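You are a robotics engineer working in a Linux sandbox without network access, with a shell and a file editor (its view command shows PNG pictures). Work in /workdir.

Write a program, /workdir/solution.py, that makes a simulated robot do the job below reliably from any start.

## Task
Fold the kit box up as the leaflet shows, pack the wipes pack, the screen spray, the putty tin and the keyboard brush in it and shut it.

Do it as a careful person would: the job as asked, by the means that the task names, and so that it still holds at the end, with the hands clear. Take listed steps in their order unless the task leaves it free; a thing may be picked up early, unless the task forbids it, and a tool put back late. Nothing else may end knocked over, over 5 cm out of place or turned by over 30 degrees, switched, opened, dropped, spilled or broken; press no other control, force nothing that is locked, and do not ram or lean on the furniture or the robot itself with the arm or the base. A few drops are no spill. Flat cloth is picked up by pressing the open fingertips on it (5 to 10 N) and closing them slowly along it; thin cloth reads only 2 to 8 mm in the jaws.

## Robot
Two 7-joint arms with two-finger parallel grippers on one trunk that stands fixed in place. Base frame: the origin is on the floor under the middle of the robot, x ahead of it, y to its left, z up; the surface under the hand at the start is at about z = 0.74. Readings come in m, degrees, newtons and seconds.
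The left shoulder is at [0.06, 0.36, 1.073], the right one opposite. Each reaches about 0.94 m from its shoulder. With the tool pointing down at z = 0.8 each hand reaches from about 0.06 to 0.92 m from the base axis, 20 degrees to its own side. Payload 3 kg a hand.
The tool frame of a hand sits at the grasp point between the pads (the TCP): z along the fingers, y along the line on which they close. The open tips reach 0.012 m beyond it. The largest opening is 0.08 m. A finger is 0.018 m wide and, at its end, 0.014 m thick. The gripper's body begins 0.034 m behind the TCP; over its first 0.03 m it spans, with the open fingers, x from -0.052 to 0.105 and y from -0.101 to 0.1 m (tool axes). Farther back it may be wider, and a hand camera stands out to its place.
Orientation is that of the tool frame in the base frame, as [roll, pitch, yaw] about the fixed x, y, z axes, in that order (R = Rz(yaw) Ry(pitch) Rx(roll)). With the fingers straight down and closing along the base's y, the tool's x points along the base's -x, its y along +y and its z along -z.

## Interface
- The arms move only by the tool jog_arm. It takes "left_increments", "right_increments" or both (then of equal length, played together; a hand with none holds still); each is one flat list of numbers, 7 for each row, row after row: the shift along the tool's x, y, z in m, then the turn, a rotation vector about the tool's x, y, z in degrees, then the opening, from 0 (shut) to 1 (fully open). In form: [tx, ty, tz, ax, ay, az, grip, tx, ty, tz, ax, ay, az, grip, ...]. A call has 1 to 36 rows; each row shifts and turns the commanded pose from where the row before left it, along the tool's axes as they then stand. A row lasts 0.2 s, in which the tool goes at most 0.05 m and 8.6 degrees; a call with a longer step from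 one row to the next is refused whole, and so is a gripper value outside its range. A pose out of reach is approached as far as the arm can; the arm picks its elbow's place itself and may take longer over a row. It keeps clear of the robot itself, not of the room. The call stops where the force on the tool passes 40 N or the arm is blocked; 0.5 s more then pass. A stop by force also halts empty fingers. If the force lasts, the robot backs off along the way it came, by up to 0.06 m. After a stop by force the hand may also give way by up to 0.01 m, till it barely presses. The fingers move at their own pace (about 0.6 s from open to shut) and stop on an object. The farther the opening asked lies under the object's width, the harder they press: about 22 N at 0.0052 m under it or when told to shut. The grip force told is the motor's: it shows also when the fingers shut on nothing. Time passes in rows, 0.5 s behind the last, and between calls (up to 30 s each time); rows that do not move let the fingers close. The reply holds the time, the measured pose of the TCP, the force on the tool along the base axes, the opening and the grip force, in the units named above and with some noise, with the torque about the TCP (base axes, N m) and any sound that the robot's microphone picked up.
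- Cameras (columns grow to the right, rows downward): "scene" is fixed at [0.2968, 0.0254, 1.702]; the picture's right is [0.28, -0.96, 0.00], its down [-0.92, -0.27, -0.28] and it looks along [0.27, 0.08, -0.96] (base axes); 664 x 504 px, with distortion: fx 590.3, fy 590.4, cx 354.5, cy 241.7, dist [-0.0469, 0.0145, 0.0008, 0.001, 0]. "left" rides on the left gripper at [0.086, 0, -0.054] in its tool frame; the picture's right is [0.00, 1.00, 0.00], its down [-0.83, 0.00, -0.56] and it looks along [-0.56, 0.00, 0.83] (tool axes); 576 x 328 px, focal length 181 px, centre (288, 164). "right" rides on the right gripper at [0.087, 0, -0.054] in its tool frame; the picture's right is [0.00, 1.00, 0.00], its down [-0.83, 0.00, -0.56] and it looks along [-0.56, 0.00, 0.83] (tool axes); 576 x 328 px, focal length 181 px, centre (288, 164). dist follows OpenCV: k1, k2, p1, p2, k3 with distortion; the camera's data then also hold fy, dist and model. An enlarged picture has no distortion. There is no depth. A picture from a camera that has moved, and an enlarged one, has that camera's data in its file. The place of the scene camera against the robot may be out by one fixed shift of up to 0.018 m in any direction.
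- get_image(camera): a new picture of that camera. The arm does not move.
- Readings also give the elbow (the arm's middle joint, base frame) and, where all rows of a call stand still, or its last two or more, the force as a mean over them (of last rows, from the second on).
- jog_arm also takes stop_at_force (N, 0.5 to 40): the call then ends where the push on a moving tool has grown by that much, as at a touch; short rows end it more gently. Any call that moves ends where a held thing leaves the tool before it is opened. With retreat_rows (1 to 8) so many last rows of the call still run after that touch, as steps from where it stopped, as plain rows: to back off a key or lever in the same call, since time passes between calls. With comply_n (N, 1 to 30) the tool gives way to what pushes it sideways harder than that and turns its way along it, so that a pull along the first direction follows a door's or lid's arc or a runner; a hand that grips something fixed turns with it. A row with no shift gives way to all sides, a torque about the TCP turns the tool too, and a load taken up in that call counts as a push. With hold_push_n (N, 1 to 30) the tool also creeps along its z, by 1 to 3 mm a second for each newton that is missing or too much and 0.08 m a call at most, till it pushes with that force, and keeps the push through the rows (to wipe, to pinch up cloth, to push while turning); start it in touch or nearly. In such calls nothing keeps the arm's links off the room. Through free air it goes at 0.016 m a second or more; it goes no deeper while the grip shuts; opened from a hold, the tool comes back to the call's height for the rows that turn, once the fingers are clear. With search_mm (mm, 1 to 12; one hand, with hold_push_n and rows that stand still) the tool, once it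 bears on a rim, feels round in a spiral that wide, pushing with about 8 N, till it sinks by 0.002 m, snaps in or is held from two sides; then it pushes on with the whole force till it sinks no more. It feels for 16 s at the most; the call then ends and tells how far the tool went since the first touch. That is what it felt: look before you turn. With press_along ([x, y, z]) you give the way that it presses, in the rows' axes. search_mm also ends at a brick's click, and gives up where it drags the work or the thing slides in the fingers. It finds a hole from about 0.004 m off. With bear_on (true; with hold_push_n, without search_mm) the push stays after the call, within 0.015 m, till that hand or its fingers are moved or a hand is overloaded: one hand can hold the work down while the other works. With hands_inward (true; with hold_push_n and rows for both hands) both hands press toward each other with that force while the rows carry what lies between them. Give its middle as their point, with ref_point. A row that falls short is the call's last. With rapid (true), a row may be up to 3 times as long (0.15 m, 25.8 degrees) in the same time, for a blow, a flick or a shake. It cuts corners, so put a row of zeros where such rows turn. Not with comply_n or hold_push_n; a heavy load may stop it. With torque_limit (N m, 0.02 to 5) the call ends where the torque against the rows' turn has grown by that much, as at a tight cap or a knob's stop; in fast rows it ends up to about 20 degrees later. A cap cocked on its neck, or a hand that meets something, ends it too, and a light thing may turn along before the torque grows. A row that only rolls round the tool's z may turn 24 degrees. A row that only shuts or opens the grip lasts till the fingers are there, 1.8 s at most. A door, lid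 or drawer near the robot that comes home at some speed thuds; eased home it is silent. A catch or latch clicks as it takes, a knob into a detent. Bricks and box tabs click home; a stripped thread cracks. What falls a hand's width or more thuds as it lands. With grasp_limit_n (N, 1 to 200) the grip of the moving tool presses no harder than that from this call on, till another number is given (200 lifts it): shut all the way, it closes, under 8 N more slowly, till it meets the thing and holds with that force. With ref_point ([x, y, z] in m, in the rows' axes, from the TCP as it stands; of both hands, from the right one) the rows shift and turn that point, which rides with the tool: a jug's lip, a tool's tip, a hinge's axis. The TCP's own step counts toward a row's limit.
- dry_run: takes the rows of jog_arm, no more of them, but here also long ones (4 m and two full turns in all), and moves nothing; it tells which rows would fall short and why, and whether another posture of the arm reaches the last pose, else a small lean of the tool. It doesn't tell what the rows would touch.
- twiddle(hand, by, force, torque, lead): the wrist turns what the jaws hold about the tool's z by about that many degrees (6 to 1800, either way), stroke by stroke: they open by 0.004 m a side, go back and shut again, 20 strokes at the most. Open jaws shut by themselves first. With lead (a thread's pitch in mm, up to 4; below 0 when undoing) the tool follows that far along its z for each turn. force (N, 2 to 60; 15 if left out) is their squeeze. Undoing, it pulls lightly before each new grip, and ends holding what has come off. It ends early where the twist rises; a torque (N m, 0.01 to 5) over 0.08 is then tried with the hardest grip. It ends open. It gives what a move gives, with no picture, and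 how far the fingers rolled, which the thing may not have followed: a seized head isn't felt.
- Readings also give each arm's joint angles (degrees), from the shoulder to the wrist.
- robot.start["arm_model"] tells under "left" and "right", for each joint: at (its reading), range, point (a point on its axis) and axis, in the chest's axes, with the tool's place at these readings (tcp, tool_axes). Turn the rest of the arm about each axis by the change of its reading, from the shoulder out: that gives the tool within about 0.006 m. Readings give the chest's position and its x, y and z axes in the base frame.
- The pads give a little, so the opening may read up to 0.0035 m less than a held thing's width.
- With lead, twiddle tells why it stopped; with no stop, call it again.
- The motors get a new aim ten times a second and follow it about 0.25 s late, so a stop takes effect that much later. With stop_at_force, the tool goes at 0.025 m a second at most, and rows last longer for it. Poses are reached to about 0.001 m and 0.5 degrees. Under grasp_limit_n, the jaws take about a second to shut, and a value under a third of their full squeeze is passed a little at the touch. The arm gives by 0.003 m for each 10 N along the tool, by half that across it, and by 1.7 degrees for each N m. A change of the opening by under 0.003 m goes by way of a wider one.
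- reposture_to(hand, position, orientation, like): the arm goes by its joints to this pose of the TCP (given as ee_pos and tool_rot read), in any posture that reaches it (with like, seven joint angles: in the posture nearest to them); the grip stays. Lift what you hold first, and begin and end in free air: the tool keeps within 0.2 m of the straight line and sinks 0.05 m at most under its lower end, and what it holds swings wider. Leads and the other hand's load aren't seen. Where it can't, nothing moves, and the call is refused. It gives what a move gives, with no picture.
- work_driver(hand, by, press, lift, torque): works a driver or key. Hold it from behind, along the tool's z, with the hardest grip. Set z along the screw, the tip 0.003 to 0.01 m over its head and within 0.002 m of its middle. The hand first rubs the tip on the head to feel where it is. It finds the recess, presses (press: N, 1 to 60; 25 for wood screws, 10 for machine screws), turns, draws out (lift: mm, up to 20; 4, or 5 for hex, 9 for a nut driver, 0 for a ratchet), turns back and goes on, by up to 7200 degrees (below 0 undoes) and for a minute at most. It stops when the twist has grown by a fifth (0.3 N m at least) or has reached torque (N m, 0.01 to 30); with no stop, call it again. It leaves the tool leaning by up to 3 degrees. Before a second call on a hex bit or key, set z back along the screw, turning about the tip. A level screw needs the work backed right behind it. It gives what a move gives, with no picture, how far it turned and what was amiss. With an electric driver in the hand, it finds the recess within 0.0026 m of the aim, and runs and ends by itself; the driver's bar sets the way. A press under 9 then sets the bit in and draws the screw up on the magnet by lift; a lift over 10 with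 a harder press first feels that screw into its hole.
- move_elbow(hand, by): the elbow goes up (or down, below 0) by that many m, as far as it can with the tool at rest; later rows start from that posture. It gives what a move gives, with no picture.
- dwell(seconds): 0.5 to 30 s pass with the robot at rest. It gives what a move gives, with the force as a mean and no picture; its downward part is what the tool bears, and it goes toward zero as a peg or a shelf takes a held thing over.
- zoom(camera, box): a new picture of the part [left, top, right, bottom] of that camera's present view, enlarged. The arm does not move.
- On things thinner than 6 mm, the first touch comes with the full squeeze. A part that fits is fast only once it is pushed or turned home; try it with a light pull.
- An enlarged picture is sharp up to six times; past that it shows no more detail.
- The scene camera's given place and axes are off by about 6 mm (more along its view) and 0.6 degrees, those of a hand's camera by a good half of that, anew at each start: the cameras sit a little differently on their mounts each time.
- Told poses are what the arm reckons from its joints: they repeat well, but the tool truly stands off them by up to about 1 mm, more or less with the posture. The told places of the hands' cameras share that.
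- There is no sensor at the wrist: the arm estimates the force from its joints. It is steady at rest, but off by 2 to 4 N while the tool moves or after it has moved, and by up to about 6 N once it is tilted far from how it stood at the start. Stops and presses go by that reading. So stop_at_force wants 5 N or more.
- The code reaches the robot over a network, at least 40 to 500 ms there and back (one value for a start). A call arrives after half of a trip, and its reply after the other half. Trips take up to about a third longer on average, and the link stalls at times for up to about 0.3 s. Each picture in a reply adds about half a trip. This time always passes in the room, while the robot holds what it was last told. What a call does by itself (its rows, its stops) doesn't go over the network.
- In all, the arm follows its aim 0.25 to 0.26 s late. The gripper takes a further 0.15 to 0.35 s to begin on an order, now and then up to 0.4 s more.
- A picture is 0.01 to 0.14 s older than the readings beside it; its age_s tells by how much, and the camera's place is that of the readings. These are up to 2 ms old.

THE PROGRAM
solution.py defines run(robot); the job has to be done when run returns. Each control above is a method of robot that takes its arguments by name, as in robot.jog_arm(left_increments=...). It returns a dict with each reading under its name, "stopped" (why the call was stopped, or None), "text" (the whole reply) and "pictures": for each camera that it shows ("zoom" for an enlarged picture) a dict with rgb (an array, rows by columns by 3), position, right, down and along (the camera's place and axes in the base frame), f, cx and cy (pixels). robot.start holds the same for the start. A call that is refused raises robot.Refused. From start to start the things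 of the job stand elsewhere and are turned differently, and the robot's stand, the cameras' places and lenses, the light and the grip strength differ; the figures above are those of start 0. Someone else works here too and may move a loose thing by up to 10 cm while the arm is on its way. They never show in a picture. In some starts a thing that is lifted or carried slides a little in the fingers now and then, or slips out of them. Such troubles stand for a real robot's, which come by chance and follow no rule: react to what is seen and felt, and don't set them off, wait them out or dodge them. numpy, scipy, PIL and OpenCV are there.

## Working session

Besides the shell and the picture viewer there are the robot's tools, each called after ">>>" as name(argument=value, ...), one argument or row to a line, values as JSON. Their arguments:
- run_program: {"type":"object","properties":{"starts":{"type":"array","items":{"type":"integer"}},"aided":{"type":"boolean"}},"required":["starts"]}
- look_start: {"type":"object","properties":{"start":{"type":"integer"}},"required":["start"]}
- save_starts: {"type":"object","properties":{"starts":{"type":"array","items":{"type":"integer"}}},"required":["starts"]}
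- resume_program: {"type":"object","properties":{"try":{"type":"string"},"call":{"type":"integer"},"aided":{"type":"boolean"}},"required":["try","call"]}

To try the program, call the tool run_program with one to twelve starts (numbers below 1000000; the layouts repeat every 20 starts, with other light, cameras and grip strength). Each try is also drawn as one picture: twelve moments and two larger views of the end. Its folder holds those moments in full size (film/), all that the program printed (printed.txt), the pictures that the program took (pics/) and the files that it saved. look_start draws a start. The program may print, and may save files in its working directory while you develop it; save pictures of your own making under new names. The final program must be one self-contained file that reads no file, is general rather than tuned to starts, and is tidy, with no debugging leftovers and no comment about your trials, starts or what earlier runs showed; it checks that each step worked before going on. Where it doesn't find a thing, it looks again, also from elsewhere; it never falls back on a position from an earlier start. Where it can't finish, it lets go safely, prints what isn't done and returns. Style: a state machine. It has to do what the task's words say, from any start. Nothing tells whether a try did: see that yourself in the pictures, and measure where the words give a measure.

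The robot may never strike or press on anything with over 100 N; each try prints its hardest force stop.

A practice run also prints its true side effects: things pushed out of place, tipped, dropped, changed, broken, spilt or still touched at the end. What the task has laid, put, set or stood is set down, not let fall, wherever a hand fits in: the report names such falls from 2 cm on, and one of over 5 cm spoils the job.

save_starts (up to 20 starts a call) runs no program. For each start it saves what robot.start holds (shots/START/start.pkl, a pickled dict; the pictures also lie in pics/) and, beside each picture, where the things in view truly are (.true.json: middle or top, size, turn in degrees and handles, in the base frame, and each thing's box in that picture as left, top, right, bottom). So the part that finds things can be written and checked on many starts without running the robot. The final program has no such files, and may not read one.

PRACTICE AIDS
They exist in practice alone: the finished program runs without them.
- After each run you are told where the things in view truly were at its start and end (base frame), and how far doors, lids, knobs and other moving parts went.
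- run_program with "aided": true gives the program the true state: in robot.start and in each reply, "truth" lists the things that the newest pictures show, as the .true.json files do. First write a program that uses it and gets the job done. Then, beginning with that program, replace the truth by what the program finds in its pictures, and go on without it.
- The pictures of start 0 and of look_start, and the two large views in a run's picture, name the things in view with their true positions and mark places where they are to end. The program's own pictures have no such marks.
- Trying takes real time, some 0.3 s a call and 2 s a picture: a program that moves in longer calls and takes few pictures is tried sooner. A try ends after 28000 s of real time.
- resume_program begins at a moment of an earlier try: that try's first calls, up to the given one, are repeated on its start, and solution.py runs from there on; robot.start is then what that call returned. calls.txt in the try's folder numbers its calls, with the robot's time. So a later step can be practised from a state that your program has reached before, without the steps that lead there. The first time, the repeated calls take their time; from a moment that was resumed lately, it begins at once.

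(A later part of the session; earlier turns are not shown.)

>>> run_program(
  starts=[190,191,192,193,194,195,196,197,198,199],
)

```text
start 190: the program ran to its end; ended at 732 s after 396 calls; force stops 0; side effects: none; picture: runs/119_start190/film.png
truly, at the start (base frame, m): kit box middle [0.39, -0.07, 0.741], turned 12.0 degrees; wipes pack middle [0.592, 0.093, 0.75], turned -163.0 degrees; kit box inside top [0.389, -0.068, 0.743], turned 12.0 degrees; screen spray middle [0.487, 0.263, 0.75], turned -12.0 degrees; putty tin middle [0.623, -0.226, 0.75], turned -169.0 degrees; keyboard brush middle [0.614, 0.019, 0.749], turned 170.0 degrees; kit box inner wall middle [0.424, -0.23, 0.741], turned to 0.0 degrees (shut 90.0, open 0.0); kit box wall top middle [0.418, -0.203, 0.741], turned to -0.0 degrees (shut 90.0, open 0.0); kit box front wall middle [0.412, -0.176, 0.741], turned to -0.0 degrees (shut 90.0, open 0.0); kit box right front ear middle [0.514, -0.156, 0.741], turned to -0.0 degrees (shut 90.0, open 0.0); kit box left front ear middle [0.311, -0.199, 0.741], turned to -0.0 degrees (shut 90.0, open 0.0); folded teal t-shirt middle [0.464, -0.479, 0.769], turned -89.0 degrees; folded teal t-shirt middle [0.469, -0.472, 0.75], turned -91.0 degrees; kit box right side middle [0.491, -0.048, 0.741], turned to -0.0 degrees (shut 90.0, open 0.0); kit box left side middle [0.288, -0.092, 0.741], turned to -0.0 degrees (shut 90.0, open 0.0); kit box right lid wing middle [0.436, 0.161, 0.741], turned to 0.0 degrees (shut 90.0, open 0.0)
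truly, at the end (base frame, m): kit box middle [0.483, -0.197, 0.741], turned -7.0 degrees; kit box inside top [0.483, -0.196, 0.743], turned -7.0 degrees; kit box wall top middle [0.473, -0.278, 0.791], turned to 88.2 degrees (shut 90.0, open 0.0); kit box lid middle [0.483, -0.193, 0.787], turned to 92.1 degrees (shut 90.0, open 0.0); kit box inner wall middle [0.474, -0.274, 0.767], turned to 91.0 degrees (shut 90.0, open 0.0); kit box front wall middle [0.473, -0.281, 0.766], turned to 89.4 degrees (shut 90.0, open 0.0); kit box left lid wing middle [0.408, -0.186, 0.768], turned to 87.8 degrees (shut 90.0, open 0.0); kit box left side middle [0.404, -0.188, 0.766], turned to 89.5 degrees (shut 90.0, open 0.0); kit box right side middle [0.561, -0.207, 0.766], turned to 89.5 degrees (shut 90.0, open 0.0); kit box back wall middle [0.493, -0.114, 0.766], turned to 90.4 degrees (shut 90.0, open 0.0); folded teal t-shirt middle [0.464, -0.479, 0.769], turned -89.0 degrees; folded teal t-shirt middle [0.469, -0.472, 0.75], turned -91.0 degrees; box leaflet middle [0.788, 0.071, 0.873], turned -93.0 degrees
truly, parts that move: kit box inner wall turns from 90 (shut) to 0 (open) degrees: 0 at the start, 0 to 109.2 on the way, 91 at the end; kit box wall top turns from 90 (shut) to 0 (open) degrees: -0 at the start, -0 to 97.2 on the way, 88.2 at the end; kit box front wall turns from 90 (shut) to 0 (open) degrees: -0 at the start, -0 to 90.5 on the way, 89.4 at the end; kit box right front ear turns from 90 (shut) to 0 (open) degrees: -0 at the start, -39.4 to 139.8 on the way, 89.6 at the end; kit box left front ear turns from 90 (shut) to 0 (open) degrees: -0 at the start, -37.8 to 137.4 on the way, 89.6 at the end; kit box right side turns from 90 (shut) to 0 (open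) degrees: -0 at the start, -0 to 151 on the way, 89.5 at the end; kit box left side turns from 90 (shut) to 0 (open) degrees: -0 at the start, -0 to 150.7 on the way, 89.5 at the end; kit box right lid wing turns from 90 (shut) to 0 (open) degrees: 0 at the start, -0.1 to 172 on the way, 92.6 at the end

start 191: the program ran to its end; ended at 751 s after 446 calls; force stops 0; side effects: none; picture: runs/119_start191/film.png
truly, at the start (base frame, m): kit box middle [0.533, -0.03, 0.741], turned 18.0 degrees; wipes pack middle [0.704, 0.112, 0.75], turned 78.0 degrees; kit box inside top [0.532, -0.029, 0.743], turned 18.0 degrees; screen spray middle [0.809, 0.251, 0.75], turned 80.0 degrees; putty tin middle [0.741, -0.087, 0.75], turned 48.0 degrees; keyboard brush middle [0.762, 0.02, 0.749], turned 140.0 degrees; kit box right lid wing middle [0.557, 0.203, 0.741], turned to 0.0 degrees (shut 90.0, open 0.0); kit box lid flap middle [0.439, 0.266, 0.741], turned to 0.0 degrees (shut 90.0, open 0.0); kit box right back ear middle [0.599, 0.104, 0.741], turned to 0.0 degrees (shut 90.0, open 0.0); kit box lid middle [0.469, 0.172, 0.741], turned to 0.0 degrees (shut 90.0, open 0.0); kit box inner wall middle [0.583, -0.187, 0.741], turned to 0.0 degrees (shut 90.0, open 0.0); kit box wall top middle [0.574, -0.161, 0.741], turned to -0.0 degrees (shut 90.0, open 0.0); kit box front wall middle [0.566, -0.134, 0.741], turned to -0.0 degrees (shut 90.0, open 0.0); kit box right front ear middle [0.665, -0.104, 0.741], turned to -0.0 degrees (shut 90.0, open 0.0); kit box left front ear middle [0.467, -0.166, 0.741], turned to -0.0 degrees (shut 90.0, open 0.0); kit box back wall middle [0.5, 0.073, 0.741], turned to -0.0 degrees (shut 90.0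, open 0.0)
truly, at the end (base frame, m): kit box inside top [0.537, -0.048, 0.743], turned -7.0 degrees; kit box wall top middle [0.526, -0.13, 0.791], turned to 89.3 degrees (shut 90.0, open 0.0); kit box lid middle [0.537, -0.045, 0.787], turned to 92.1 degrees (shut 90.0, open 0.0); kit box inner wall middle [0.526, -0.126, 0.766], turned to 89.9 degrees (shut 90.0, open 0.0); kit box front wall middle [0.526, -0.133, 0.766], turned to 89.4 degrees (shut 90.0, open 0.0); kit box left lid wing middle [0.462, -0.038, 0.768], turned to 87.8 degrees (shut 90.0, open 0.0); kit box left side middle [0.458, -0.04, 0.766], turned to 89.5 degrees (shut 90.0, open 0.0); kit box right side middle [0.615, -0.06, 0.766], turned to 90.0 degrees (shut 90.0, open 0.0); kit box back wall middle [0.547, 0.034, 0.766], turned to 90.3 degrees (shut 90.0, open 0.0); folded teal t-shirt middle [0.564, -0.429, 0.769], turned -89.0 degrees; folded teal t-shirt middle [0.569, -0.423, 0.75], turned -91.0 degrees; box leaflet middle [0.93, 0.001, 0.873], turned -89.0 degrees
truly, parts that move: kit box right lid wing turns from 90 (shut) to 0 (open) degrees: 0 at the start, 0 to 172 on the way, 92.3 at the end; kit box lid flap turns from 90 (shut) to 0 (open) degrees: 0 at the start, 0 to 172 on the way, 97.9 at the end; kit box right back ear turns from 90 (shut) to 0 (open) degrees: 0 at the start, -53.7 to 170.4 on the way, 87.5 at the end; kit box lid turns from 90 (shut) to 0 (open) degrees: 0 at the start, -3.4 to 92.1 on the way, 92.1 at the end; kit box inner wall turns from 90 (shut) to 0 (open) degrees: 0 at the start, 0 to 109.9 on the way, 89.9 at the end; kit box wall top turns from 90 (shut) to 0 (open) degrees: -0 at the start, -0 to 96.8 on the way, 89.3 at the end; kit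 box front wall turns from 90 (shut) to 0 (open) degrees: -0 at the start, -0 to 90.6 on the way, 89.4 at the end; kit box right front ear turns from 90 (shut) to 0 (open) degrees: -0 at the start, -53.3 to 139.2 on the way, 89.6 at the end

start 192: the program ran to its end; ended at 696 s after 407 calls; force stops 0; side effects: none; picture: runs/119_start192/film.png
truly, at the start (base frame, m): kit box middle [0.458, 0.203, 0.741], turned 161.0 degrees; wipes pack middle [0.649, 0.096, 0.75], turned -141.0 degrees; kit box inside top [0.457, 0.202, 0.743], turned 161.0 degrees; screen spray middle [0.734, 0.301, 0.75], turned -113.0 degrees; putty tin middle [0.682, -0.079, 0.75], turned -61.0 degrees; keyboard brush middle [0.639, -0.175, 0.749], turned 162.0 degrees; kit box front wall middle [0.494, 0.306, 0.741], turned to -0.0 degrees (shut 90.0, open 0.0); kit box wall top middle [0.503, 0.332, 0.741], turned to -0.0 degrees (shut 90.0, open 0.0); kit box right side middle [0.36, 0.238, 0.741], turned to 0.0 degrees (shut 90.0, open 0.0); kit box right front ear middle [0.396, 0.341, 0.741], turned to -0.0 degrees (shut 90.0, open 0.0); kit box inner wall middle [0.512, 0.358, 0.741], turned to -0.0 degrees (shut 90.0, open 0.0); kit box left side middle [0.556, 0.169, 0.741], turned to -0.0 degrees (shut 90.0, open 0.0); kit box left front ear middle [0.592, 0.273, 0.741], turned to -0.0 degrees (shut 90.0, open 0.0); kit box back wall middle [0.422, 0.101, 0.741], turned to -0.0 degrees (shut 90.0, open 0.0); kit box right back ear middle [0.325, 0.135, 0.741], turned to 0.0 degrees (shut 90.0, open 0.0); kit box left back ear middle [0.52, 0.067, 0.741], turned to 0.0 degrees (shut 90.0, open 0.0)
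truly, at the end (base frame, m): kit box inside top [0.507, 0.149, 0.743], turned -173.0 degrees; kit box wall top middle [0.496, 0.231, 0.791], turned to 88.4 degrees (shut 90.0, open 0.0); kit box lid middle [0.507, 0.146, 0.787], turned to 92.1 degrees (shut 90.0, open 0.0); kit box inner wall middle [0.497, 0.228, 0.767], turned to 90.8 degrees (shut 90.0, open 0.0); kit box front wall middle [0.496, 0.235, 0.766], turned to 89.4 degrees (shut 90.0, open 0.0); kit box right lid wing middle [0.432, 0.139, 0.768], turned to 87.8 degrees (shut 90.0, open 0.0); kit box right side middle [0.428, 0.141, 0.766], turned to 89.5 degrees (shut 90.0, open 0.0); kit box left side middle [0.585, 0.161, 0.766], turned to 89.5 degrees (shut 90.0, open 0.0); kit box back wall middle [0.517, 0.068, 0.766], turned to 90.4 degrees (shut 90.0, open 0.0); box leaflet middle [0.867, -0.001, 0.873], turned -82.0 degrees; folded teal t-shirt middle [0.514, -0.431, 0.769], turned -88.0 degrees; folded teal t-shirt middle [0.519, -0.425, 0.75], turned -91.0 degrees
truly, parts that move: kit box front wall turns from 90 (shut) to 0 (open) degrees: -0 at the start, -0 to 90.5 on the way, 89.4 at the end; kit box wall top turns from 90 (shut) to 0 (open) degrees: -0 at the start, -0 to 97.7 on the way, 88.4 at the end; kit box right side turns from 90 (shut) to 0 (open) degrees: 0 at the start, -0.1 to 152.3 on the way, 89.5 at the end; kit box right front ear turns from 90 (shut) to 0 (open) degrees: -0 at the start, -44.2 to 139.2 on the way, 89.6 at the end; kit box inner wall turns from 90 (shut) to 0 (open) degrees: -0 at the start, -0 to 109.2 on the way, 90.8 at the end; kit box left side turns from 90 (shut) to 0 (open) degrees: -0 at the start, -0 to 149.9 on the way, 89.5 at the end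; kit box left front ear turns from 90 (shut) to 0 (open) degrees: -0 at the start, -34.7 to 138.1 on the way, 89.6 at the end; kit box back wall turns from 90 (shut) to 0 (open) degrees: -0 at the start, -4 to 90.5 on the way, 90.4 at the end

start 193: the program ran to its end; ended at 725 s after 445 calls; force stops 0; side effects: none; picture: runs/119_start193/film.png
truly, at the start (base frame, m): kit box middle [0.544, -0.06, 0.741], turned 17.0 degrees; wipes pack middle [0.734, 0.011, 0.75], turned -109.0 degrees; kit box inside top [0.543, -0.058, 0.743], turned 17.0 degrees; screen spray middle [0.721, 0.133, 0.75], turned 156.0 degrees; putty tin middle [0.684, -0.306, 0.75], turned 141.0 degrees; keyboard brush middle [0.746, -0.213, 0.749], turned 121.0 degrees; kit box inner wall middle [0.591, -0.217, 0.741], turned to 0.0 degrees (shut 90.0, open 0.0); kit box wall top middle [0.583, -0.191, 0.741], turned to -0.0 degrees (shut 90.0, open 0.0); kit box front wall middle [0.575, -0.164, 0.741], turned to -0.0 degrees (shut 90.0, open 0.0); kit box left front ear middle [0.476, -0.195, 0.741], turned to -0.0 degrees (shut 90.0, open 0.0); kit box right front ear middle [0.675, -0.135, 0.741], turned to -0.0 degrees (shut 90.0, open 0.0); kit box right lid wing middle [0.572, 0.173, 0.741], turned to 0.0 degrees (shut 90.0, open 0.0); kit box lid middle [0.483, 0.144, 0.741], turned to 0.0 degrees (shut 90.0, open 0.0); kit box right back ear middle [0.612, 0.074, 0.741], turned to 0.0 degrees (shut 90.0, open 0.0); kit box left side middle [0.445, -0.089, 0.741], turned to -0.0 degrees (shut 90.0, open 0.0); kit box back wall middle [0.513, 0.044, 0.741], turned to -0.0 degrees (shut 90.0, open 0.0)
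truly, at the end (base frame, m): kit box inside top [0.507, -0.135, 0.743], turned -7.0 degrees; kit box wall top middle [0.498, -0.217, 0.791], turned to 88.0 degrees (shut 90.0, open 0.0); kit box lid middle [0.508, -0.132, 0.787], turned to 92.1 degrees (shut 90.0, open 0.0); kit box inner wall middle [0.498, -0.213, 0.767], turned to 91.2 degrees (shut 90.0, open 0.0); kit box front wall middle [0.497, -0.221, 0.766], turned to 89.4 degrees (shut 90.0, open 0.0); kit box right lid wing middle [0.581, -0.143, 0.768], turned to 92.1 degrees (shut 90.0, open 0.0); kit box left lid wing middle [0.433, -0.126, 0.768], turned to 87.8 degrees (shut 90.0, open 0.0); kit box right side middle [0.586, -0.146, 0.766], turned to 89.5 degrees (shut 90.0, open 0.0); kit box left side middle [0.428, -0.127, 0.766], turned to 89.5 degrees (shut 90.0, open 0.0); kit box back wall middle [0.517, -0.053, 0.766], turned to 90.4 degrees (shut 90.0, open 0.0); folded teal t-shirt middle [0.564, -0.579, 0.769], turned -89.0 degrees; box leaflet middle [0.92, -0.046, 0.873], turned -84.0 degrees; folded teal t-shirt middle [0.569, -0.572, 0.75], turned -91.0 degrees
truly, parts that move: kit box inner wall turns from 90 (shut) to 0 (open) degrees: 0 at the start, 0 to 111.3 on the way, 91.2 at the end; kit box wall top turns from 90 (shut) to 0 (open) degrees: -0 at the start, -0 to 97.2 on the way, 88 at the end; kit box front wall turns from 90 (shut) to 0 (open) degrees: -0 at the start, -0 to 90.5 on the way, 89.4 at the end; kit box left front ear turns from 90 (shut) to 0 (open) degrees: -0 at the start, -39 to 136 on the way, 89.6 at the end; kit box right front ear turns from 90 (shut) to 0 (open) degrees: -0 at the start, -35.1 to 139.6 on the way, 89.6 at the end; kit box right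 lid wing turns from 90 (shut) to 0 (open) degrees: 0 at the start, -0.1 to 172 on the way, 92.1 at the end; kit box lid turns from 90 (shut) to 0 (open) degrees: 0 at the start, -3.4 to 92.1 on the way, 92.1 at the end; kit box right back ear turns from 90 (shut) to 0 (open) degrees: 0 at the start, -35.6 to 172 on the way, 84 at the end
pack thing: a move ended early: stopped in row 7 (left hand): the held thing left the tool; the commanded pose is now the measured one

start 194: the program ran to its end; ended at 725 s after 398 calls; force stops 0; side effects: none; picture: runs/119_start194/film.png
truly, at the start (base frame, m): kit box middle [0.475, 0.051, 0.741], turned 24.0 degrees; wipes pack middle [0.723, 0.116, 0.75], turned -92.0 degrees; kit box inside top [0.474, 0.052, 0.743], turned 24.0 degrees; screen spray middle [0.613, 0.313, 0.75], turned -12.0 degrees; putty tin middle [0.714, -0.045, 0.75], turned 1.0 degrees; keyboard brush middle [0.724, 0.031, 0.749], turned -1.0 degrees; kit box right lid wing middle [0.473, 0.286, 0.741], turned to 0.0 degrees (shut 90.0, open 0.0); kit box lid middle [0.389, 0.245, 0.741], turned to -0.0 degrees (shut 90.0, open 0.0); kit box lid flap middle [0.349, 0.335, 0.741], turned to 0.0 degrees (shut 90.0, open 0.0); kit box inner wall middle [0.542, -0.099, 0.741], turned to -0.0 degrees (shut 90.0, open 0.0); kit box wall top middle [0.531, -0.074, 0.741], turned to -0.0 degrees (shut 90.0, open 0.0); kit box right back ear middle [0.526, 0.192, 0.741], turned to 0.0 degrees (shut 90.0, open 0.0); kit box back wall middle [0.431, 0.15, 0.741], turned to -0.0 degrees (shut 90.0, open 0.0); kit box front wall middle [0.519, -0.049, 0.741], turned to -0.0 degrees (shut 90.0, open 0.0); kit box left lid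 wing middle [0.302, 0.21, 0.741], turned to 0.0 degrees (shut 90.0, open 0.0); kit box left front ear middle [0.425, -0.092, 0.741], turned to -0.0 degrees (shut 90.0, open 0.0)
truly, at the end (base frame, m): kit box inside top [0.505, -0.143, 0.743], turned -8.0 degrees; kit box wall top middle [0.494, -0.225, 0.791], turned to 88.4 degrees (shut 90.0, open 0.0); kit box lid middle [0.505, -0.139, 0.787], turned to 93.5 degrees (shut 90.0, open 0.0); kit box inner wall middle [0.494, -0.221, 0.767], turned to 90.8 degrees (shut 90.0, open 0.0); kit box front wall middle [0.493, -0.228, 0.766], turned to 89.4 degrees (shut 90.0, open 0.0); kit box lid flap middle [0.495, -0.213, 0.764], turned to 98.1 degrees (shut 90.0, open 0.0); kit box left lid wing middle [0.431, -0.131, 0.768], turned to 87.8 degrees (shut 90.0, open 0.0); kit box right side middle [0.583, -0.155, 0.766], turned to 89.6 degrees (shut 90.0, open 0.0); kit box left side middle [0.426, -0.134, 0.766], turned to 89.6 degrees (shut 90.0, open 0.0); kit box back wall middle [0.516, -0.061, 0.766], turned to 88.9 degrees (shut 90.0, open 0.0); folded teal t-shirt middle [0.564, -0.429, 0.769], turned -89.0 degrees; folded teal t-shirt middle [0.569, -0.423, 0.75], turned -91.0 degrees; box leaflet middle [0.93, 0.058, 0.873], turned -94.0 degrees
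truly, parts that move: kit box right lid wing turns from 90 (shut) to 0 (open) degrees: 0 at the start, -0.1 to 172 on the way, 92.4 at the end; kit box lid turns from 90 (shut) to 0 (open) degrees: -0 at the start, -2.3 to 93.5 on the way, 93.5 at the end; kit box lid flap turns from 90 (shut) to 0 (open) degrees: 0 at the start, 0 to 172 on the way, 98.1 at the end; kit box inner wall turns from 90 (shut) to 0 (open) degrees: -0 at the start, -0 to 109 on the way, 90.8 at the end; kit box wall top turns from 90 (shut) to 0 (open) degrees: -0 at the start, -0 to 97.3 on the way, 88.4 at the end; kit box right back ear turns from 90 (shut) to 0 (open) degrees: 0 at the start, -35.9 to 169.4 on the way, 84.1 at the end; kit box back wall turns from 90 (shut) to 0 (open) degrees: -0 at the start, -5 to 90.5 on the way, 88.9 at the end; kit box front wall turns from 90 (shut) to 0 (open) degrees: -0 at the start, -0 to 90.5 on the way, 89.4 at the end
shut lid: a move ended early: stopped in row 4 (left hand): the force on the tool changed by as much as was asked; the commanded pose now lies on the row's line, as far along as the tool got

start 195: the program ran to its end; ended at 730 s after 407 calls; force stops 0; side effects: none; picture: runs/119_start195/film.png
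truly, at the start (base frame, m): kit box middle [0.556, -0.096, 0.741], turned 22.0 degrees; wipes pack middle [0.729, 0.03, 0.75], turned -103.0 degrees; kit box inside top [0.556, -0.094, 0.743], turned 22.0 degrees; screen spray middle [0.626, 0.234, 0.75], turned 144.0 degrees; putty tin middle [0.761, -0.228, 0.75], turned -134.0 degrees; keyboard brush middle [0.789, -0.096, 0.749], turned 40.0 degrees; kit box wall top middle [0.607, -0.222, 0.741], turned to -0.0 degrees (shut 90.0, open 0.0); kit box left front ear middle [0.502, -0.236, 0.741], turned to -0.0 degrees (shut 90.0, open 0.0); kit box front wall middle [0.597, -0.196, 0.741], turned to -0.0 degrees (shut 90.0, open 0.0); kit box inner wall middle [0.618, -0.248, 0.741], turned to 0.0 degrees (shut 90.0, open 0.0); kit box left side middle [0.46, -0.134, 0.741], turned to -0.0 degrees (shut 90.0, open 0.0); kit box right front ear middle [0.693, -0.159, 0.741], turned to -0.0 degrees (shut 90.0, open 0.0); kit box right side middle [0.652, -0.057, 0.741], turned to -0.0 degrees (shut 90.0, open 0.0); folded teal t-shirt middle [0.614, -0.479, 0.769], turned -89.0 degrees; kit box right lid wing middle [0.562, 0.139, 0.741], turned to 0.0 degrees (shut 90.0, open 0.0); folded teal t-shirt middle [0.619, -0.473, 0.75], turned -91.0 degrees
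truly, at the end (base frame, m): kit box inside top [0.522, -0.175, 0.743], turned -1.0 degrees; kit box wall top middle [0.52, -0.257, 0.791], turned to 88.9 degrees (shut 90.0, open 0.0); kit box lid middle [0.522, -0.172, 0.787], turned to 92.1 degrees (shut 90.0, open 0.0); kit box inner wall middle [0.52, -0.254, 0.766], turned to 90.3 degrees (shut 90.0, open 0.0); kit box front wall middle [0.52, -0.261, 0.766], turned to 89.4 degrees (shut 90.0, open 0.0); kit box left lid wing middle [0.446, -0.173, 0.768], turned to 87.8 degrees (shut 90.0, open 0.0); kit box right lid wing middle [0.595, -0.175, 0.768], turned to 92.6 degrees (shut 90.0, open 0.0); kit box left side middle [0.442, -0.175, 0.766], turned to 89.5 degrees (shut 90.0, open 0.0); kit box right side middle [0.601, -0.178, 0.766], turned to 89.5 degrees (shut 90.0, open 0.0); kit box back wall middle [0.523, -0.093, 0.766], turned to 90.3 degrees (shut 90.0, open 0.0); folded teal t-shirt middle [0.614, -0.479, 0.769], turned -89.0 degrees; folded teal t-shirt middle [0.619, -0.473, 0.75], turned -91.0 degrees; box leaflet middle [0.951, -0.029, 0.873], turned -93.0 degrees
truly, parts that move: kit box wall top turns from 90 (shut) to 0 (open) degrees: -0 at the start, -0 to 97 on the way, 88.9 at the end; kit box left front ear turns from 90 (shut) to 0 (open) degrees: -0 at the start, -30.2 to 140.3 on the way, 89.6 at the end; kit box front wall turns from 90 (shut) to 0 (open) degrees: -0 at the start, -0 to 90.5 on the way, 89.4 at the end; kit box inner wall turns from 90 (shut) to 0 (open) degrees: 0 at the start, 0 to 110.1 on the way, 90.3 at the end; kit box left side turns from 90 (shut) to 0 (open) degrees: -0 at the start, -0.1 to 148.9 on the way, 89.5 at the end; kit box right front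 ear turns from 90 (shut) to 0 (open) degrees: -0 at the start, -36.6 to 137.6 on the way, 89.6 at the end; kit box right side turns from 90 (shut) to 0 (open) degrees: -0 at the start, -0 to 150.3 on the way, 89.5 at the end; kit box right lid wing turns from 90 (shut) to 0 (open) degrees: 0 at the start, 0 to 172 on the way, 92.6 at the end

start 196: the program ran to its end; ended at 673 s after 386 calls; force stops 0; side effects: none; picture: runs/119_start196/film.png
truly, at the start (base frame, m): kit box middle [0.497, 0.02, 0.741], turned 6.0 degrees; wipes pack middle [0.663, 0.16, 0.75], turned -61.0 degrees; kit box inside top [0.497, 0.021, 0.743], turned 6.0 degrees; screen spray middle [0.718, 0.34, 0.75], turned -12.0 degrees; putty tin middle [0.688, -0.12, 0.75], turned -137.0 degrees; keyboard brush middle [0.727, 0.009, 0.749], turned -146.0 degrees; kit box right front ear middle [0.611, -0.08, 0.741], turned to -0.0 degrees (shut 90.0, open 0.0); kit box inner wall middle [0.513, -0.144, 0.741], turned to 0.0 degrees (shut 90.0, open 0.0); kit box wall top middle [0.511, -0.116, 0.741], turned to -0.0 degrees (shut 90.0, open 0.0); kit box front wall middle [0.508, -0.089, 0.741], turned to -0.0 degrees (shut 90.0, open 0.0); folded teal t-shirt middle [0.564, -0.379, 0.769], turned -89.0 degrees; folded teal t-shirt middle [0.569, -0.373, 0.75], turned -91.0 degrees; kit box right side middle [0.601, 0.03, 0.741], turned to -0.0 degrees (shut 90.0, open 0.0); kit box lid flap middle [0.467, 0.329, 0.741], turned to 0.0 degrees (shut 90.0, open 0.0); kit box lid middle [0.477, 0.231, 0.741], turned to 0.0 degrees (shut 90.0, open 0.0); kit box left lid wing middle [0.384, 0.225, 0.741], turned to 0.0 degrees (shut 90.0, open 0.0)
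truly, at the end (base frame, m): kit box inside top [0.533, -0.055, 0.743], turned -7.0 degrees; kit box wall top middle [0.523, -0.137, 0.791], turned to 89.3 degrees (shut 90.0, open 0.0); kit box lid middle [0.533, -0.052, 0.787], turned to 92.1 degrees (shut 90.0, open 0.0); kit box inner wall middle [0.523, -0.134, 0.766], turned to 89.9 degrees (shut 90.0, open 0.0); kit box front wall middle [0.522, -0.141, 0.766], turned to 89.4 degrees (shut 90.0, open 0.0); kit box left lid wing middle [0.458, -0.045, 0.768], turned to 87.8 degrees (shut 90.0, open 0.0); kit box left side middle [0.454, -0.047, 0.766], turned to 89.5 degrees (shut 90.0, open 0.0); kit box right side middle [0.611, -0.067, 0.766], turned to 89.5 degrees (shut 90.0, open 0.0); kit box back wall middle [0.543, 0.026, 0.766], turned to 90.3 degrees (shut 90.0, open 0.0); folded teal t-shirt middle [0.564, -0.379, 0.769], turned -89.0 degrees; folded teal t-shirt middle [0.569, -0.373, 0.75], turned -91.0 degrees; box leaflet middle [0.913, 0.167, 0.873], turned -91.0 degrees
truly, parts that move: kit box right front ear turns from 90 (shut) to 0 (open) degrees: -0 at the start, -33.4 to 138.8 on the way, 89.6 at the end; kit box inner wall turns from 90 (shut) to 0 (open) degrees: 0 at the start, 0 to 109.3 on the way, 89.9 at the end; kit box wall top turns from 90 (shut) to 0 (open) degrees: -0 at the start, -0 to 97.2 on the way, 89.3 at the end; kit box front wall turns from 90 (shut) to 0 (open) degrees: -0 at the start, -0 to 90.5 on the way, 89.4 at the end; kit box right side turns from 90 (shut) to 0 (open) degrees: -0 at the start, -0 to 149.6 on the way, 89.5 at the end; kit box lid flap turns from 90 (shut) to 0 (open) degrees: 0 at the start, 0 to 172 on the way, 98.1 at the end; kit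 box lid turns from 90 (shut) to 0 (open) degrees: 0 at the start, -2.3 to 92.1 on the way, 92.1 at the end; kit box left lid wing turns from 90 (shut) to 0 (open) degrees: 0 at the start, 0 to 97.2 on the way, 87.8 at the end

start 197: the program ran to its end; ended at 643 s after 392 calls; force stops 0; side effects: none; picture: runs/119_start197/film.png
truly, at the start (base frame, m): kit box middle [0.511, -0.153, 0.741], turned 10.0 degrees; wipes pack middle [0.717, 0.173, 0.75], turned -102.0 degrees; kit box inside top [0.511, -0.152, 0.743], turned 10.0 degrees; screen spray middle [0.767, 0.058, 0.75], turned -106.0 degrees; putty tin middle [0.742, -0.188, 0.75], turned 74.0 degrees; keyboard brush middle [0.698, -0.086, 0.749], turned 112.0 degrees; kit box inner wall middle [0.541, -0.315, 0.741], turned to 0.0 degrees (shut 90.0, open 0.0); kit box left front ear middle [0.429, -0.28, 0.741], turned to -0.0 degrees (shut 90.0, open 0.0); kit box wall top middle [0.536, -0.288, 0.741], turned to -0.0 degrees (shut 90.0, open 0.0); kit box front wall middle [0.531, -0.26, 0.741], turned to -0.0 degrees (shut 90.0, open 0.0); kit box left side middle [0.409, -0.172, 0.741], turned to -0.0 degrees (shut 90.0, open 0.0); kit box right front ear middle [0.633, -0.243, 0.741], turned to -0.0 degrees (shut 90.0, open 0.0); folded teal t-shirt middle [0.564, -0.529, 0.769], turned -89.0 degrees; folded teal t-shirt middle [0.569, -0.522, 0.75], turned -91.0 degrees; kit box right side middle [0.613, -0.135, 0.741], turned to -0.0 degrees (shut 90.0, open 0.0); kit box right lid wing middle [0.564, 0.076, 0.741], turned to 0.0 degrees (shut 90.0, open 0.0)
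truly, at the end (base frame, m): kit box inside top [0.505, -0.158, 0.743], turned -7.0 degrees; kit box wall top middle [0.495, -0.24, 0.791], turned to 89.2 degrees (shut 90.0, open 0.0); kit box lid middle [0.505, -0.155, 0.787], turned to 92.1 degrees (shut 90.0, open 0.0); kit box inner wall middle [0.495, -0.236, 0.766], turned to 90.0 degrees (shut 90.0, open 0.0); kit box front wall middle [0.494, -0.243, 0.766], turned to 89.4 degrees (shut 90.0, open 0.0); kit box left lid wing middle [0.43, -0.147, 0.768], turned to 87.8 degrees (shut 90.0, open 0.0); kit box left side middle [0.426, -0.149, 0.766], turned to 89.5 degrees (shut 90.0, open 0.0); kit box right side middle [0.583, -0.169, 0.766], turned to 89.5 degrees (shut 90.0, open 0.0); kit box back wall middle [0.515, -0.076, 0.766], turned to 90.4 degrees (shut 90.0, open 0.0); folded teal t-shirt middle [0.564, -0.53, 0.769], turned -89.0 degrees; folded teal t-shirt middle [0.569, -0.522, 0.75], turned -91.0 degrees; box leaflet middle [0.937, -0.047, 0.873], turned -89.0 degrees
truly, parts that move: kit box inner wall turns from 90 (shut) to 0 (open) degrees: 0 at the start, 0 to 108.9 on the way, 90 at the end; kit box left front ear turns from 90 (shut) to 0 (open) degrees: -0 at the start, -26.2 to 138.9 on the way, 89.6 at the end; kit box wall top turns from 90 (shut) to 0 (open) degrees: -0 at the start, -0 to 97.4 on the way, 89.2 at the end; kit box front wall turns from 90 (shut) to 0 (open) degrees: -0 at the start, -0 to 90.5 on the way, 89.4 at the end; kit box left side turns from 90 (shut) to 0 (open) degrees: -0 at the start, -0 to 147.3 on the way, 89.5 at the end; kit box right front ear turns from 90 (shut) to 0 (open) degrees: -0 at the start, -44.4 to 138 on the way, 89.6 at the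 end; kit box right side turns from 90 (shut) to 0 (open) degrees: -0 at the start, -0 to 152.4 on the way, 89.5 at the end; kit box right lid wing turns from 90 (shut) to 0 (open) degrees: 0 at the start, -0.1 to 172 on the way, 92.1 at the end

start 198: the program ran to its end; ended at 613 s after 378 calls; force stops 0; side effects: none; picture: runs/119_start198/film.png
truly, at the start (base frame, m): kit box middle [0.449, -0.073, 0.741], turned 22.0 degrees; wipes pack middle [0.732, -0.048, 0.75], turned -117.0 degrees; kit box inside top [0.448, -0.072, 0.743], turned 22.0 degrees; screen spray middle [0.716, 0.177, 0.75], turned 2.0 degrees; putty tin middle [0.653, -0.125, 0.75], turned 5.0 degrees; keyboard brush middle [0.658, 0.069, 0.749], turned -92.0 degrees; kit box right front ear middle [0.586, -0.136, 0.741], turned to -0.0 degrees (shut 90.0, open 0.0); kit box inner wall middle [0.511, -0.225, 0.741], turned to 0.0 degrees (shut 90.0, open 0.0); kit box right lid wing middle [0.454, 0.161, 0.741], turned to 0.0 degrees (shut 90.0, open 0.0); kit box wall top middle [0.501, -0.2, 0.741], turned to -0.0 degrees (shut 90.0, open 0.0); kit box right back ear middle [0.504, 0.066, 0.741], turned to 0.0 degrees (shut 90.0, open 0.0); kit box front wall middle [0.49, -0.174, 0.741], turned to -0.0 degrees (shut 90.0, open 0.0); kit box right side middle [0.545, -0.034, 0.741], turned to -0.0 degrees (shut 90.0, open 0.0); kit box lid middle [0.369, 0.123, 0.741], turned to -0.0 degrees (shut 90.0, open 0.0); kit box back wall middle [0.408, 0.027, 0.741], turned to -0.0 degrees (shut 90.0, open 0.0); kit box left front ear middle [0.395, -0.214, 0.741], turned to -0.0 degrees (shut 90.0, open 0.0)
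truly, at the end (base frame, m): kit box inside top [0.524, -0.101, 0.743], turned -7.0 degrees; kit box wall top middle [0.513, -0.183, 0.791], turned to 88.9 degrees (shut 90.0, open 0.0); kit box lid middle [0.524, -0.098, 0.787], turned to 92.1 degrees (shut 90.0, open 0.0); kit box inner wall middle [0.514, -0.179, 0.766], turned to 90.2 degrees (shut 90.0, open 0.0); kit box front wall middle [0.513, -0.186, 0.766], turned to 89.4 degrees (shut 90.0, open 0.0); kit box left lid wing middle [0.449, -0.091, 0.768], turned to 87.8 degrees (shut 90.0, open 0.0); kit box left side middle [0.445, -0.093, 0.766], turned to 89.5 degrees (shut 90.0, open 0.0); kit box right side middle [0.602, -0.113, 0.766], turned to 89.5 degrees (shut 90.0, open 0.0); kit box back wall middle [0.534, -0.02, 0.766], turned to 90.4 degrees (shut 90.0, open 0.0); folded teal t-shirt middle [0.514, -0.479, 0.769], turned -89.0 degrees; folded teal t-shirt middle [0.519, -0.472, 0.75], turned -91.0 degrees; box leaflet middle [0.894, -0.01, 0.873], turned -92.0 degrees
truly, parts that move: kit box right front ear turns from 90 (shut) to 0 (open) degrees: -0 at the start, -38.5 to 140 on the way, 89.6 at the end; kit box inner wall turns from 90 (shut) to 0 (open) degrees: 0 at the start, 0 to 109 on the way, 90.2 at the end; kit box right lid wing turns from 90 (shut) to 0 (open) degrees: 0 at the start, 0 to 172 on the way, 92.4 at the end; kit box wall top turns from 90 (shut) to 0 (open) degrees: -0 at the start, -0 to 97.4 on the way, 88.9 at the end; kit box right back ear turns from 90 (shut) to 0 (open) degrees: 0 at the start, -39 to 170.7 on the way, 83.1 at the end; kit box front wall turns from 90 (shut) to 0 (open) degrees: -0 at the start, -0 to 90.5 on the way, 89.4 at the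 end; kit box right side turns from 90 (shut) to 0 (open) degrees: -0 at the start, -0 to 150.8 on the way, 89.5 at the end; kit box lid turns from 90 (shut) to 0 (open) degrees: -0 at the start, -2.7 to 92.1 on the way, 92.1 at the end

start 199: the program ran to its end; ended at 741 s after 408 calls; force stops 0; side effects: none; picture: runs/119_start199/film.png
truly, at the start (base frame, m): kit box middle [0.475, -0.047, 0.741], turned 25.0 degrees; wipes pack middle [0.694, 0.06, 0.75], turned 177.0 degrees; kit box inside top [0.474, -0.045, 0.743], turned 25.0 degrees; screen spray middle [0.66, 0.167, 0.75], turned -56.0 degrees; putty tin middle [0.693, -0.278, 0.75], turned 128.0 degrees; keyboard brush middle [0.682, -0.092, 0.749], turned 72.0 degrees; kit box inner wall middle [0.544, -0.196, 0.741], turned to 0.0 degrees (shut 90.0, open 0.0); kit box wall top middle [0.532, -0.171, 0.741], turned to -0.0 degrees (shut 90.0, open 0.0); kit box left front ear middle [0.427, -0.19, 0.741], turned to -0.0 degrees (shut 90.0, open 0.0); kit box front wall middle [0.521, -0.146, 0.741], turned to -0.0 degrees (shut 90.0, open 0.0); folded teal t-shirt middle [0.514, -0.529, 0.769], turned -89.0 degrees; folded teal t-shirt middle [0.519, -0.522, 0.75], turned -91.0 degrees; kit box right front ear middle [0.615, -0.103, 0.741], turned to -0.0 degrees (shut 90.0, open 0.0); kit box right back ear middle [0.524, 0.095, 0.741], turned to 0.0 degrees (shut 90.0, open 0.0); kit box right lid wing middle [0.469, 0.188, 0.741], turned to 0.0 degrees (shut 90.0, open 0.0); kit box left side middle [0.381, -0.09, 0.741], turned to -0.0 degrees (shut 90.0, open 0.0)
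truly, at the end (base frame, m): kit box inside top [0.499, -0.158, 0.743], turned -7.0 degrees; kit box wall top middle [0.488, -0.24, 0.791], turned to 88.5 degrees (shut 90.0, open 0.0); kit box lid middle [0.499, -0.155, 0.787], turned to 92.1 degrees (shut 90.0, open 0.0); kit box inner wall middle [0.489, -0.236, 0.766], turned to 90.6 degrees (shut 90.0, open 0.0); kit box front wall middle [0.488, -0.243, 0.766], turned to 89.4 degrees (shut 90.0, open 0.0); kit box left lid wing middle [0.424, -0.148, 0.768], turned to 87.8 degrees (shut 90.0, open 0.0); kit box right side middle [0.577, -0.169, 0.766], turned to 89.5 degrees (shut 90.0, open 0.0); kit box left side middle [0.42, -0.149, 0.766], turned to 89.5 degrees (shut 90.0, open 0.0); kit box back wall middle [0.509, -0.076, 0.766], turned to 90.3 degrees (shut 90.0, open 0.0); folded teal t-shirt middle [0.514, -0.529, 0.769], turned -89.0 degrees; folded teal t-shirt middle [0.519, -0.522, 0.75], turned -91.0 degrees; box leaflet middle [0.865, -0.019, 0.873], turned -88.0 degrees
truly, parts that move: kit box inner wall turns from 90 (shut) to 0 (open) degrees: 0 at the start, 0 to 108.8 on the way, 90.6 at the end; kit box wall top turns from 90 (shut) to 0 (open) degrees: -0 at the start, -0 to 92.1 on the way, 88.5 at the end; kit box left front ear turns from 90 (shut) to 0 (open) degrees: -0 at the start, -26 to 137.8 on the way, 89.6 at the end; kit box front wall turns from 90 (shut) to 0 (open) degrees: -0 at the start, -0 to 90.5 on the way, 89.4 at the end; kit box right front ear turns from 90 (shut) to 0 (open) degrees: -0 at the start, -53.5 to 139.9 on the way, 89.6 at the end; kit box right back ear turns from 90 (shut) to 0 (open) degrees: 0 at the start, -53.9 to 172 on the way, 89.9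 at the end; kit box right lid wing turns from 90 (shut) to 0 (open) degrees: 0 at the start, -0.1 to 172 on the way, 92.8 at the end; kit box left side turns from 90 (shut) to 0 (open) degrees: -0 at the start, -0.1 to 147.2 on the way, 89.5 at the end
```

```bash
cd /workdir && cmp solution.py tmp/final_118.py && echo same && cat tmp/endm.py && ls runs | grep 119_ && python tmp/endm.py 119 x
```

```text
same
"""endm.py BATCH : last look into the tray and the end of each try"""
import sys, glob, os, re, json
import numpy as np, cv2
from PIL import Image
runs = sorted(glob.glob(f'runs/{sys.argv[1]}_start*'))
tiles = []
for r in runs:
    pics = sorted(glob.glob(r + '/pics/*_[lr]*.png'), key=lambda p: int(os.path.basename(p).split('_')[0]))
    best, top = None, 0
    ns = [int(os.path.basename(p).split('_')[0]) for p in pics]
    lone = max(i for i, n in enumerate(ns) if n - 1 not in ns and n + 1 not in ns)
    for p in pics[lone + 1:lone + 3]:
        a = np.array(Image.open(p).convert('RGB')); h = cv2.cvtColor(np.float32(a) / 255, cv2.COLOR_RGB2HSV)
        m = [((abs((h[..., 0] - hue + 180) % 360 - 180) < d) & (h[..., 1] > s)) for hue, d, s in ((115, 28, .3), (212, 10, .4), (47, 7, .62), (5, 11, .45))]
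        m = [x & (h[..., 2] > .15) for x in m]; c = min(x.sum() for x in m)
        if c > top:
            top = c; ys, xs = np.nonzero(m[0]); y2, x2 = np.nonzero(m[2]); best = (p, a, int(np.median(xs) + np.median(x2)) // 2, int(np.median(ys) + np.median(y2)) // 2)
    p, a, x, y = best
    a = cv2.copyMakeBorder(a, 70, 70, 70, 70, cv2.BORDER_CONSTANT)[y:y + 140, x:x + 140]
    a = cv2.resize(a, (250, 250)); cv2.putText(a, r[-3:] + ' ' + os.path.basename(p)[:5], (3, 16), 0, 0.55, (255, 0, 255), 2)
    e = np.array(Image.open(pics[-1]).convert('RGB'))[:, 124:452]; e = cv2.resize(e, (250, 250))
    tiles.append(np.r_[a, e] if len(sys.argv) > 2 else a)
while len(tiles) % 6: tiles.append(0 * tiles[0])
Image.fromarray(np.concatenate([np.concatenate(tiles[i:i + 6], 1) for i in range(0, len(tiles), 6)])).save('tmp/a.png')
119_start190
119_start191
119_start192
119_start193
119_start194
119_start195
119_start196
119_start197
119_start198
119_start199
```

View /workdir/tmp/a.png

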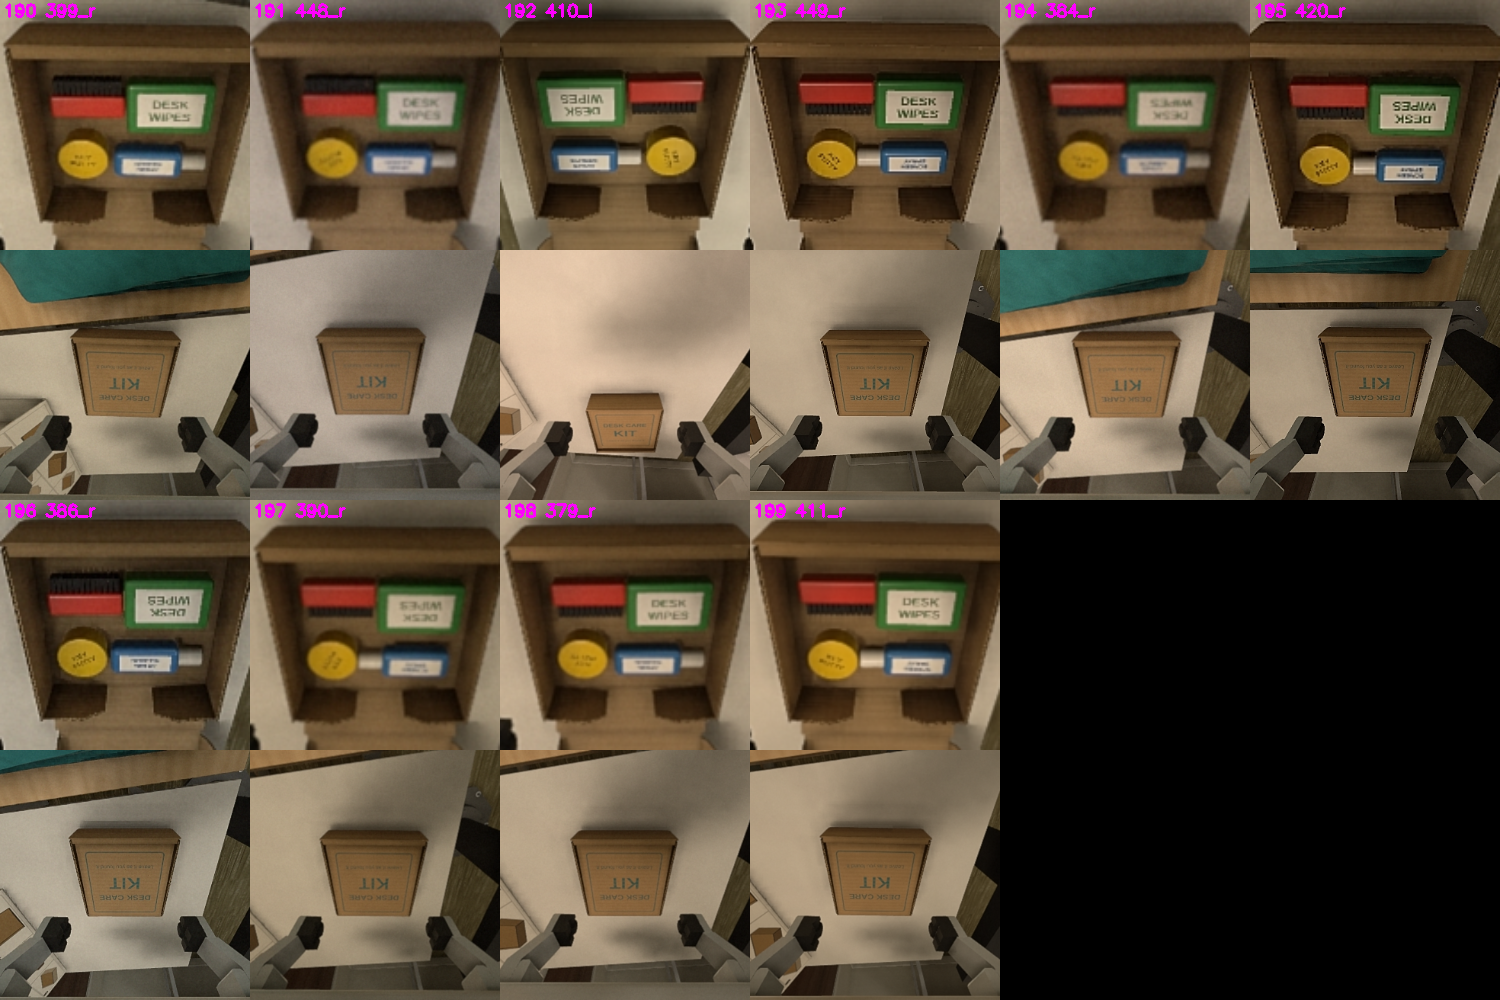

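```bash
cd /workdir && ls runs/119_start194 runs/119_start194/film && ls runs/119_start194/pics | tail -12 && cat runs/119_start194/printed.txt; for i in 190 191 192 193 195 196 197 198 199; do echo "== $i"; cat runs/119_start$i/printed.txt; done
```

```text
runs/119_start194:
calls.txt
film
film.png
pics
printed.txt
solution.py

runs/119_start194/film:
00_0s.png
01_41s.png
02_66s.png
03_104s.png
04_142s.png
05_199s.png
06_249s.png
07_346s.png
08_442s.png
09_575s.png
10_651s.png
11_725s.png
422_left.json
422_left.png
423_right.json
423_right.png
425_left.json
425_left.png
426_right.json
426_right.png
442_left.json
442_left.png
443_right.json
443_right.png
shut lid: a move ended early: stopped in row 4 (left hand): the force on the tool changed by as much as was asked; the commanded pose now lies on the row's line, as far along as the tool got
== 190
== 191
== 192
== 193
pack thing: a move ended early: stopped in row 7 (left hand): the held thing left the tool; the commanded pose is now the measured one
== 195
== 196
== 197
== 198
== 199
```

```bash
cd /workdir && python - <<'E'
from PIL import Image
import numpy as np, cv2
im = Image.open('runs/119_start194/film.png'); print(im.size)
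a = Image.open('runs/119_start194/film/11_725s.png'); print(a.size)
E
tail -30 runs/119_start194/calls.txt | cut -c1-170
```

```text
(1280, 1000)
(640, 400)
369 673.8 s jog_arm
370 675.1 s jog_arm
371 677.3 s jog_arm
372 678.8 s jog_arm
373 681.0 s jog_arm
374 682.8 s jog_arm
375 685.4 s jog_arm
376 687.3 s jog_arm
377 689.5 s jog_arm
378 689.8 s get_image
379 690.2 s get_image
380 694.2 s jog_arm
381 694.5 s get_image
382 694.9 s get_image
383 698.4 s jog_arm
384 699.7 s jog_arm
385 702.3 s jog_arm
386 703.8 s jog_arm
387 706.0 s jog_arm
388 707.5 s jog_arm
389 712.5 s jog_arm
390 713.9 s jog_arm
391 716.2 s jog_arm
392 718.4 s jog_arm
393 719.9 s jog_arm
394 721.3 s jog_arm
395 722.8 s jog_arm
396 724.4 s jog_arm
397 724.6 s get_image
398 725.0 s get_image
```

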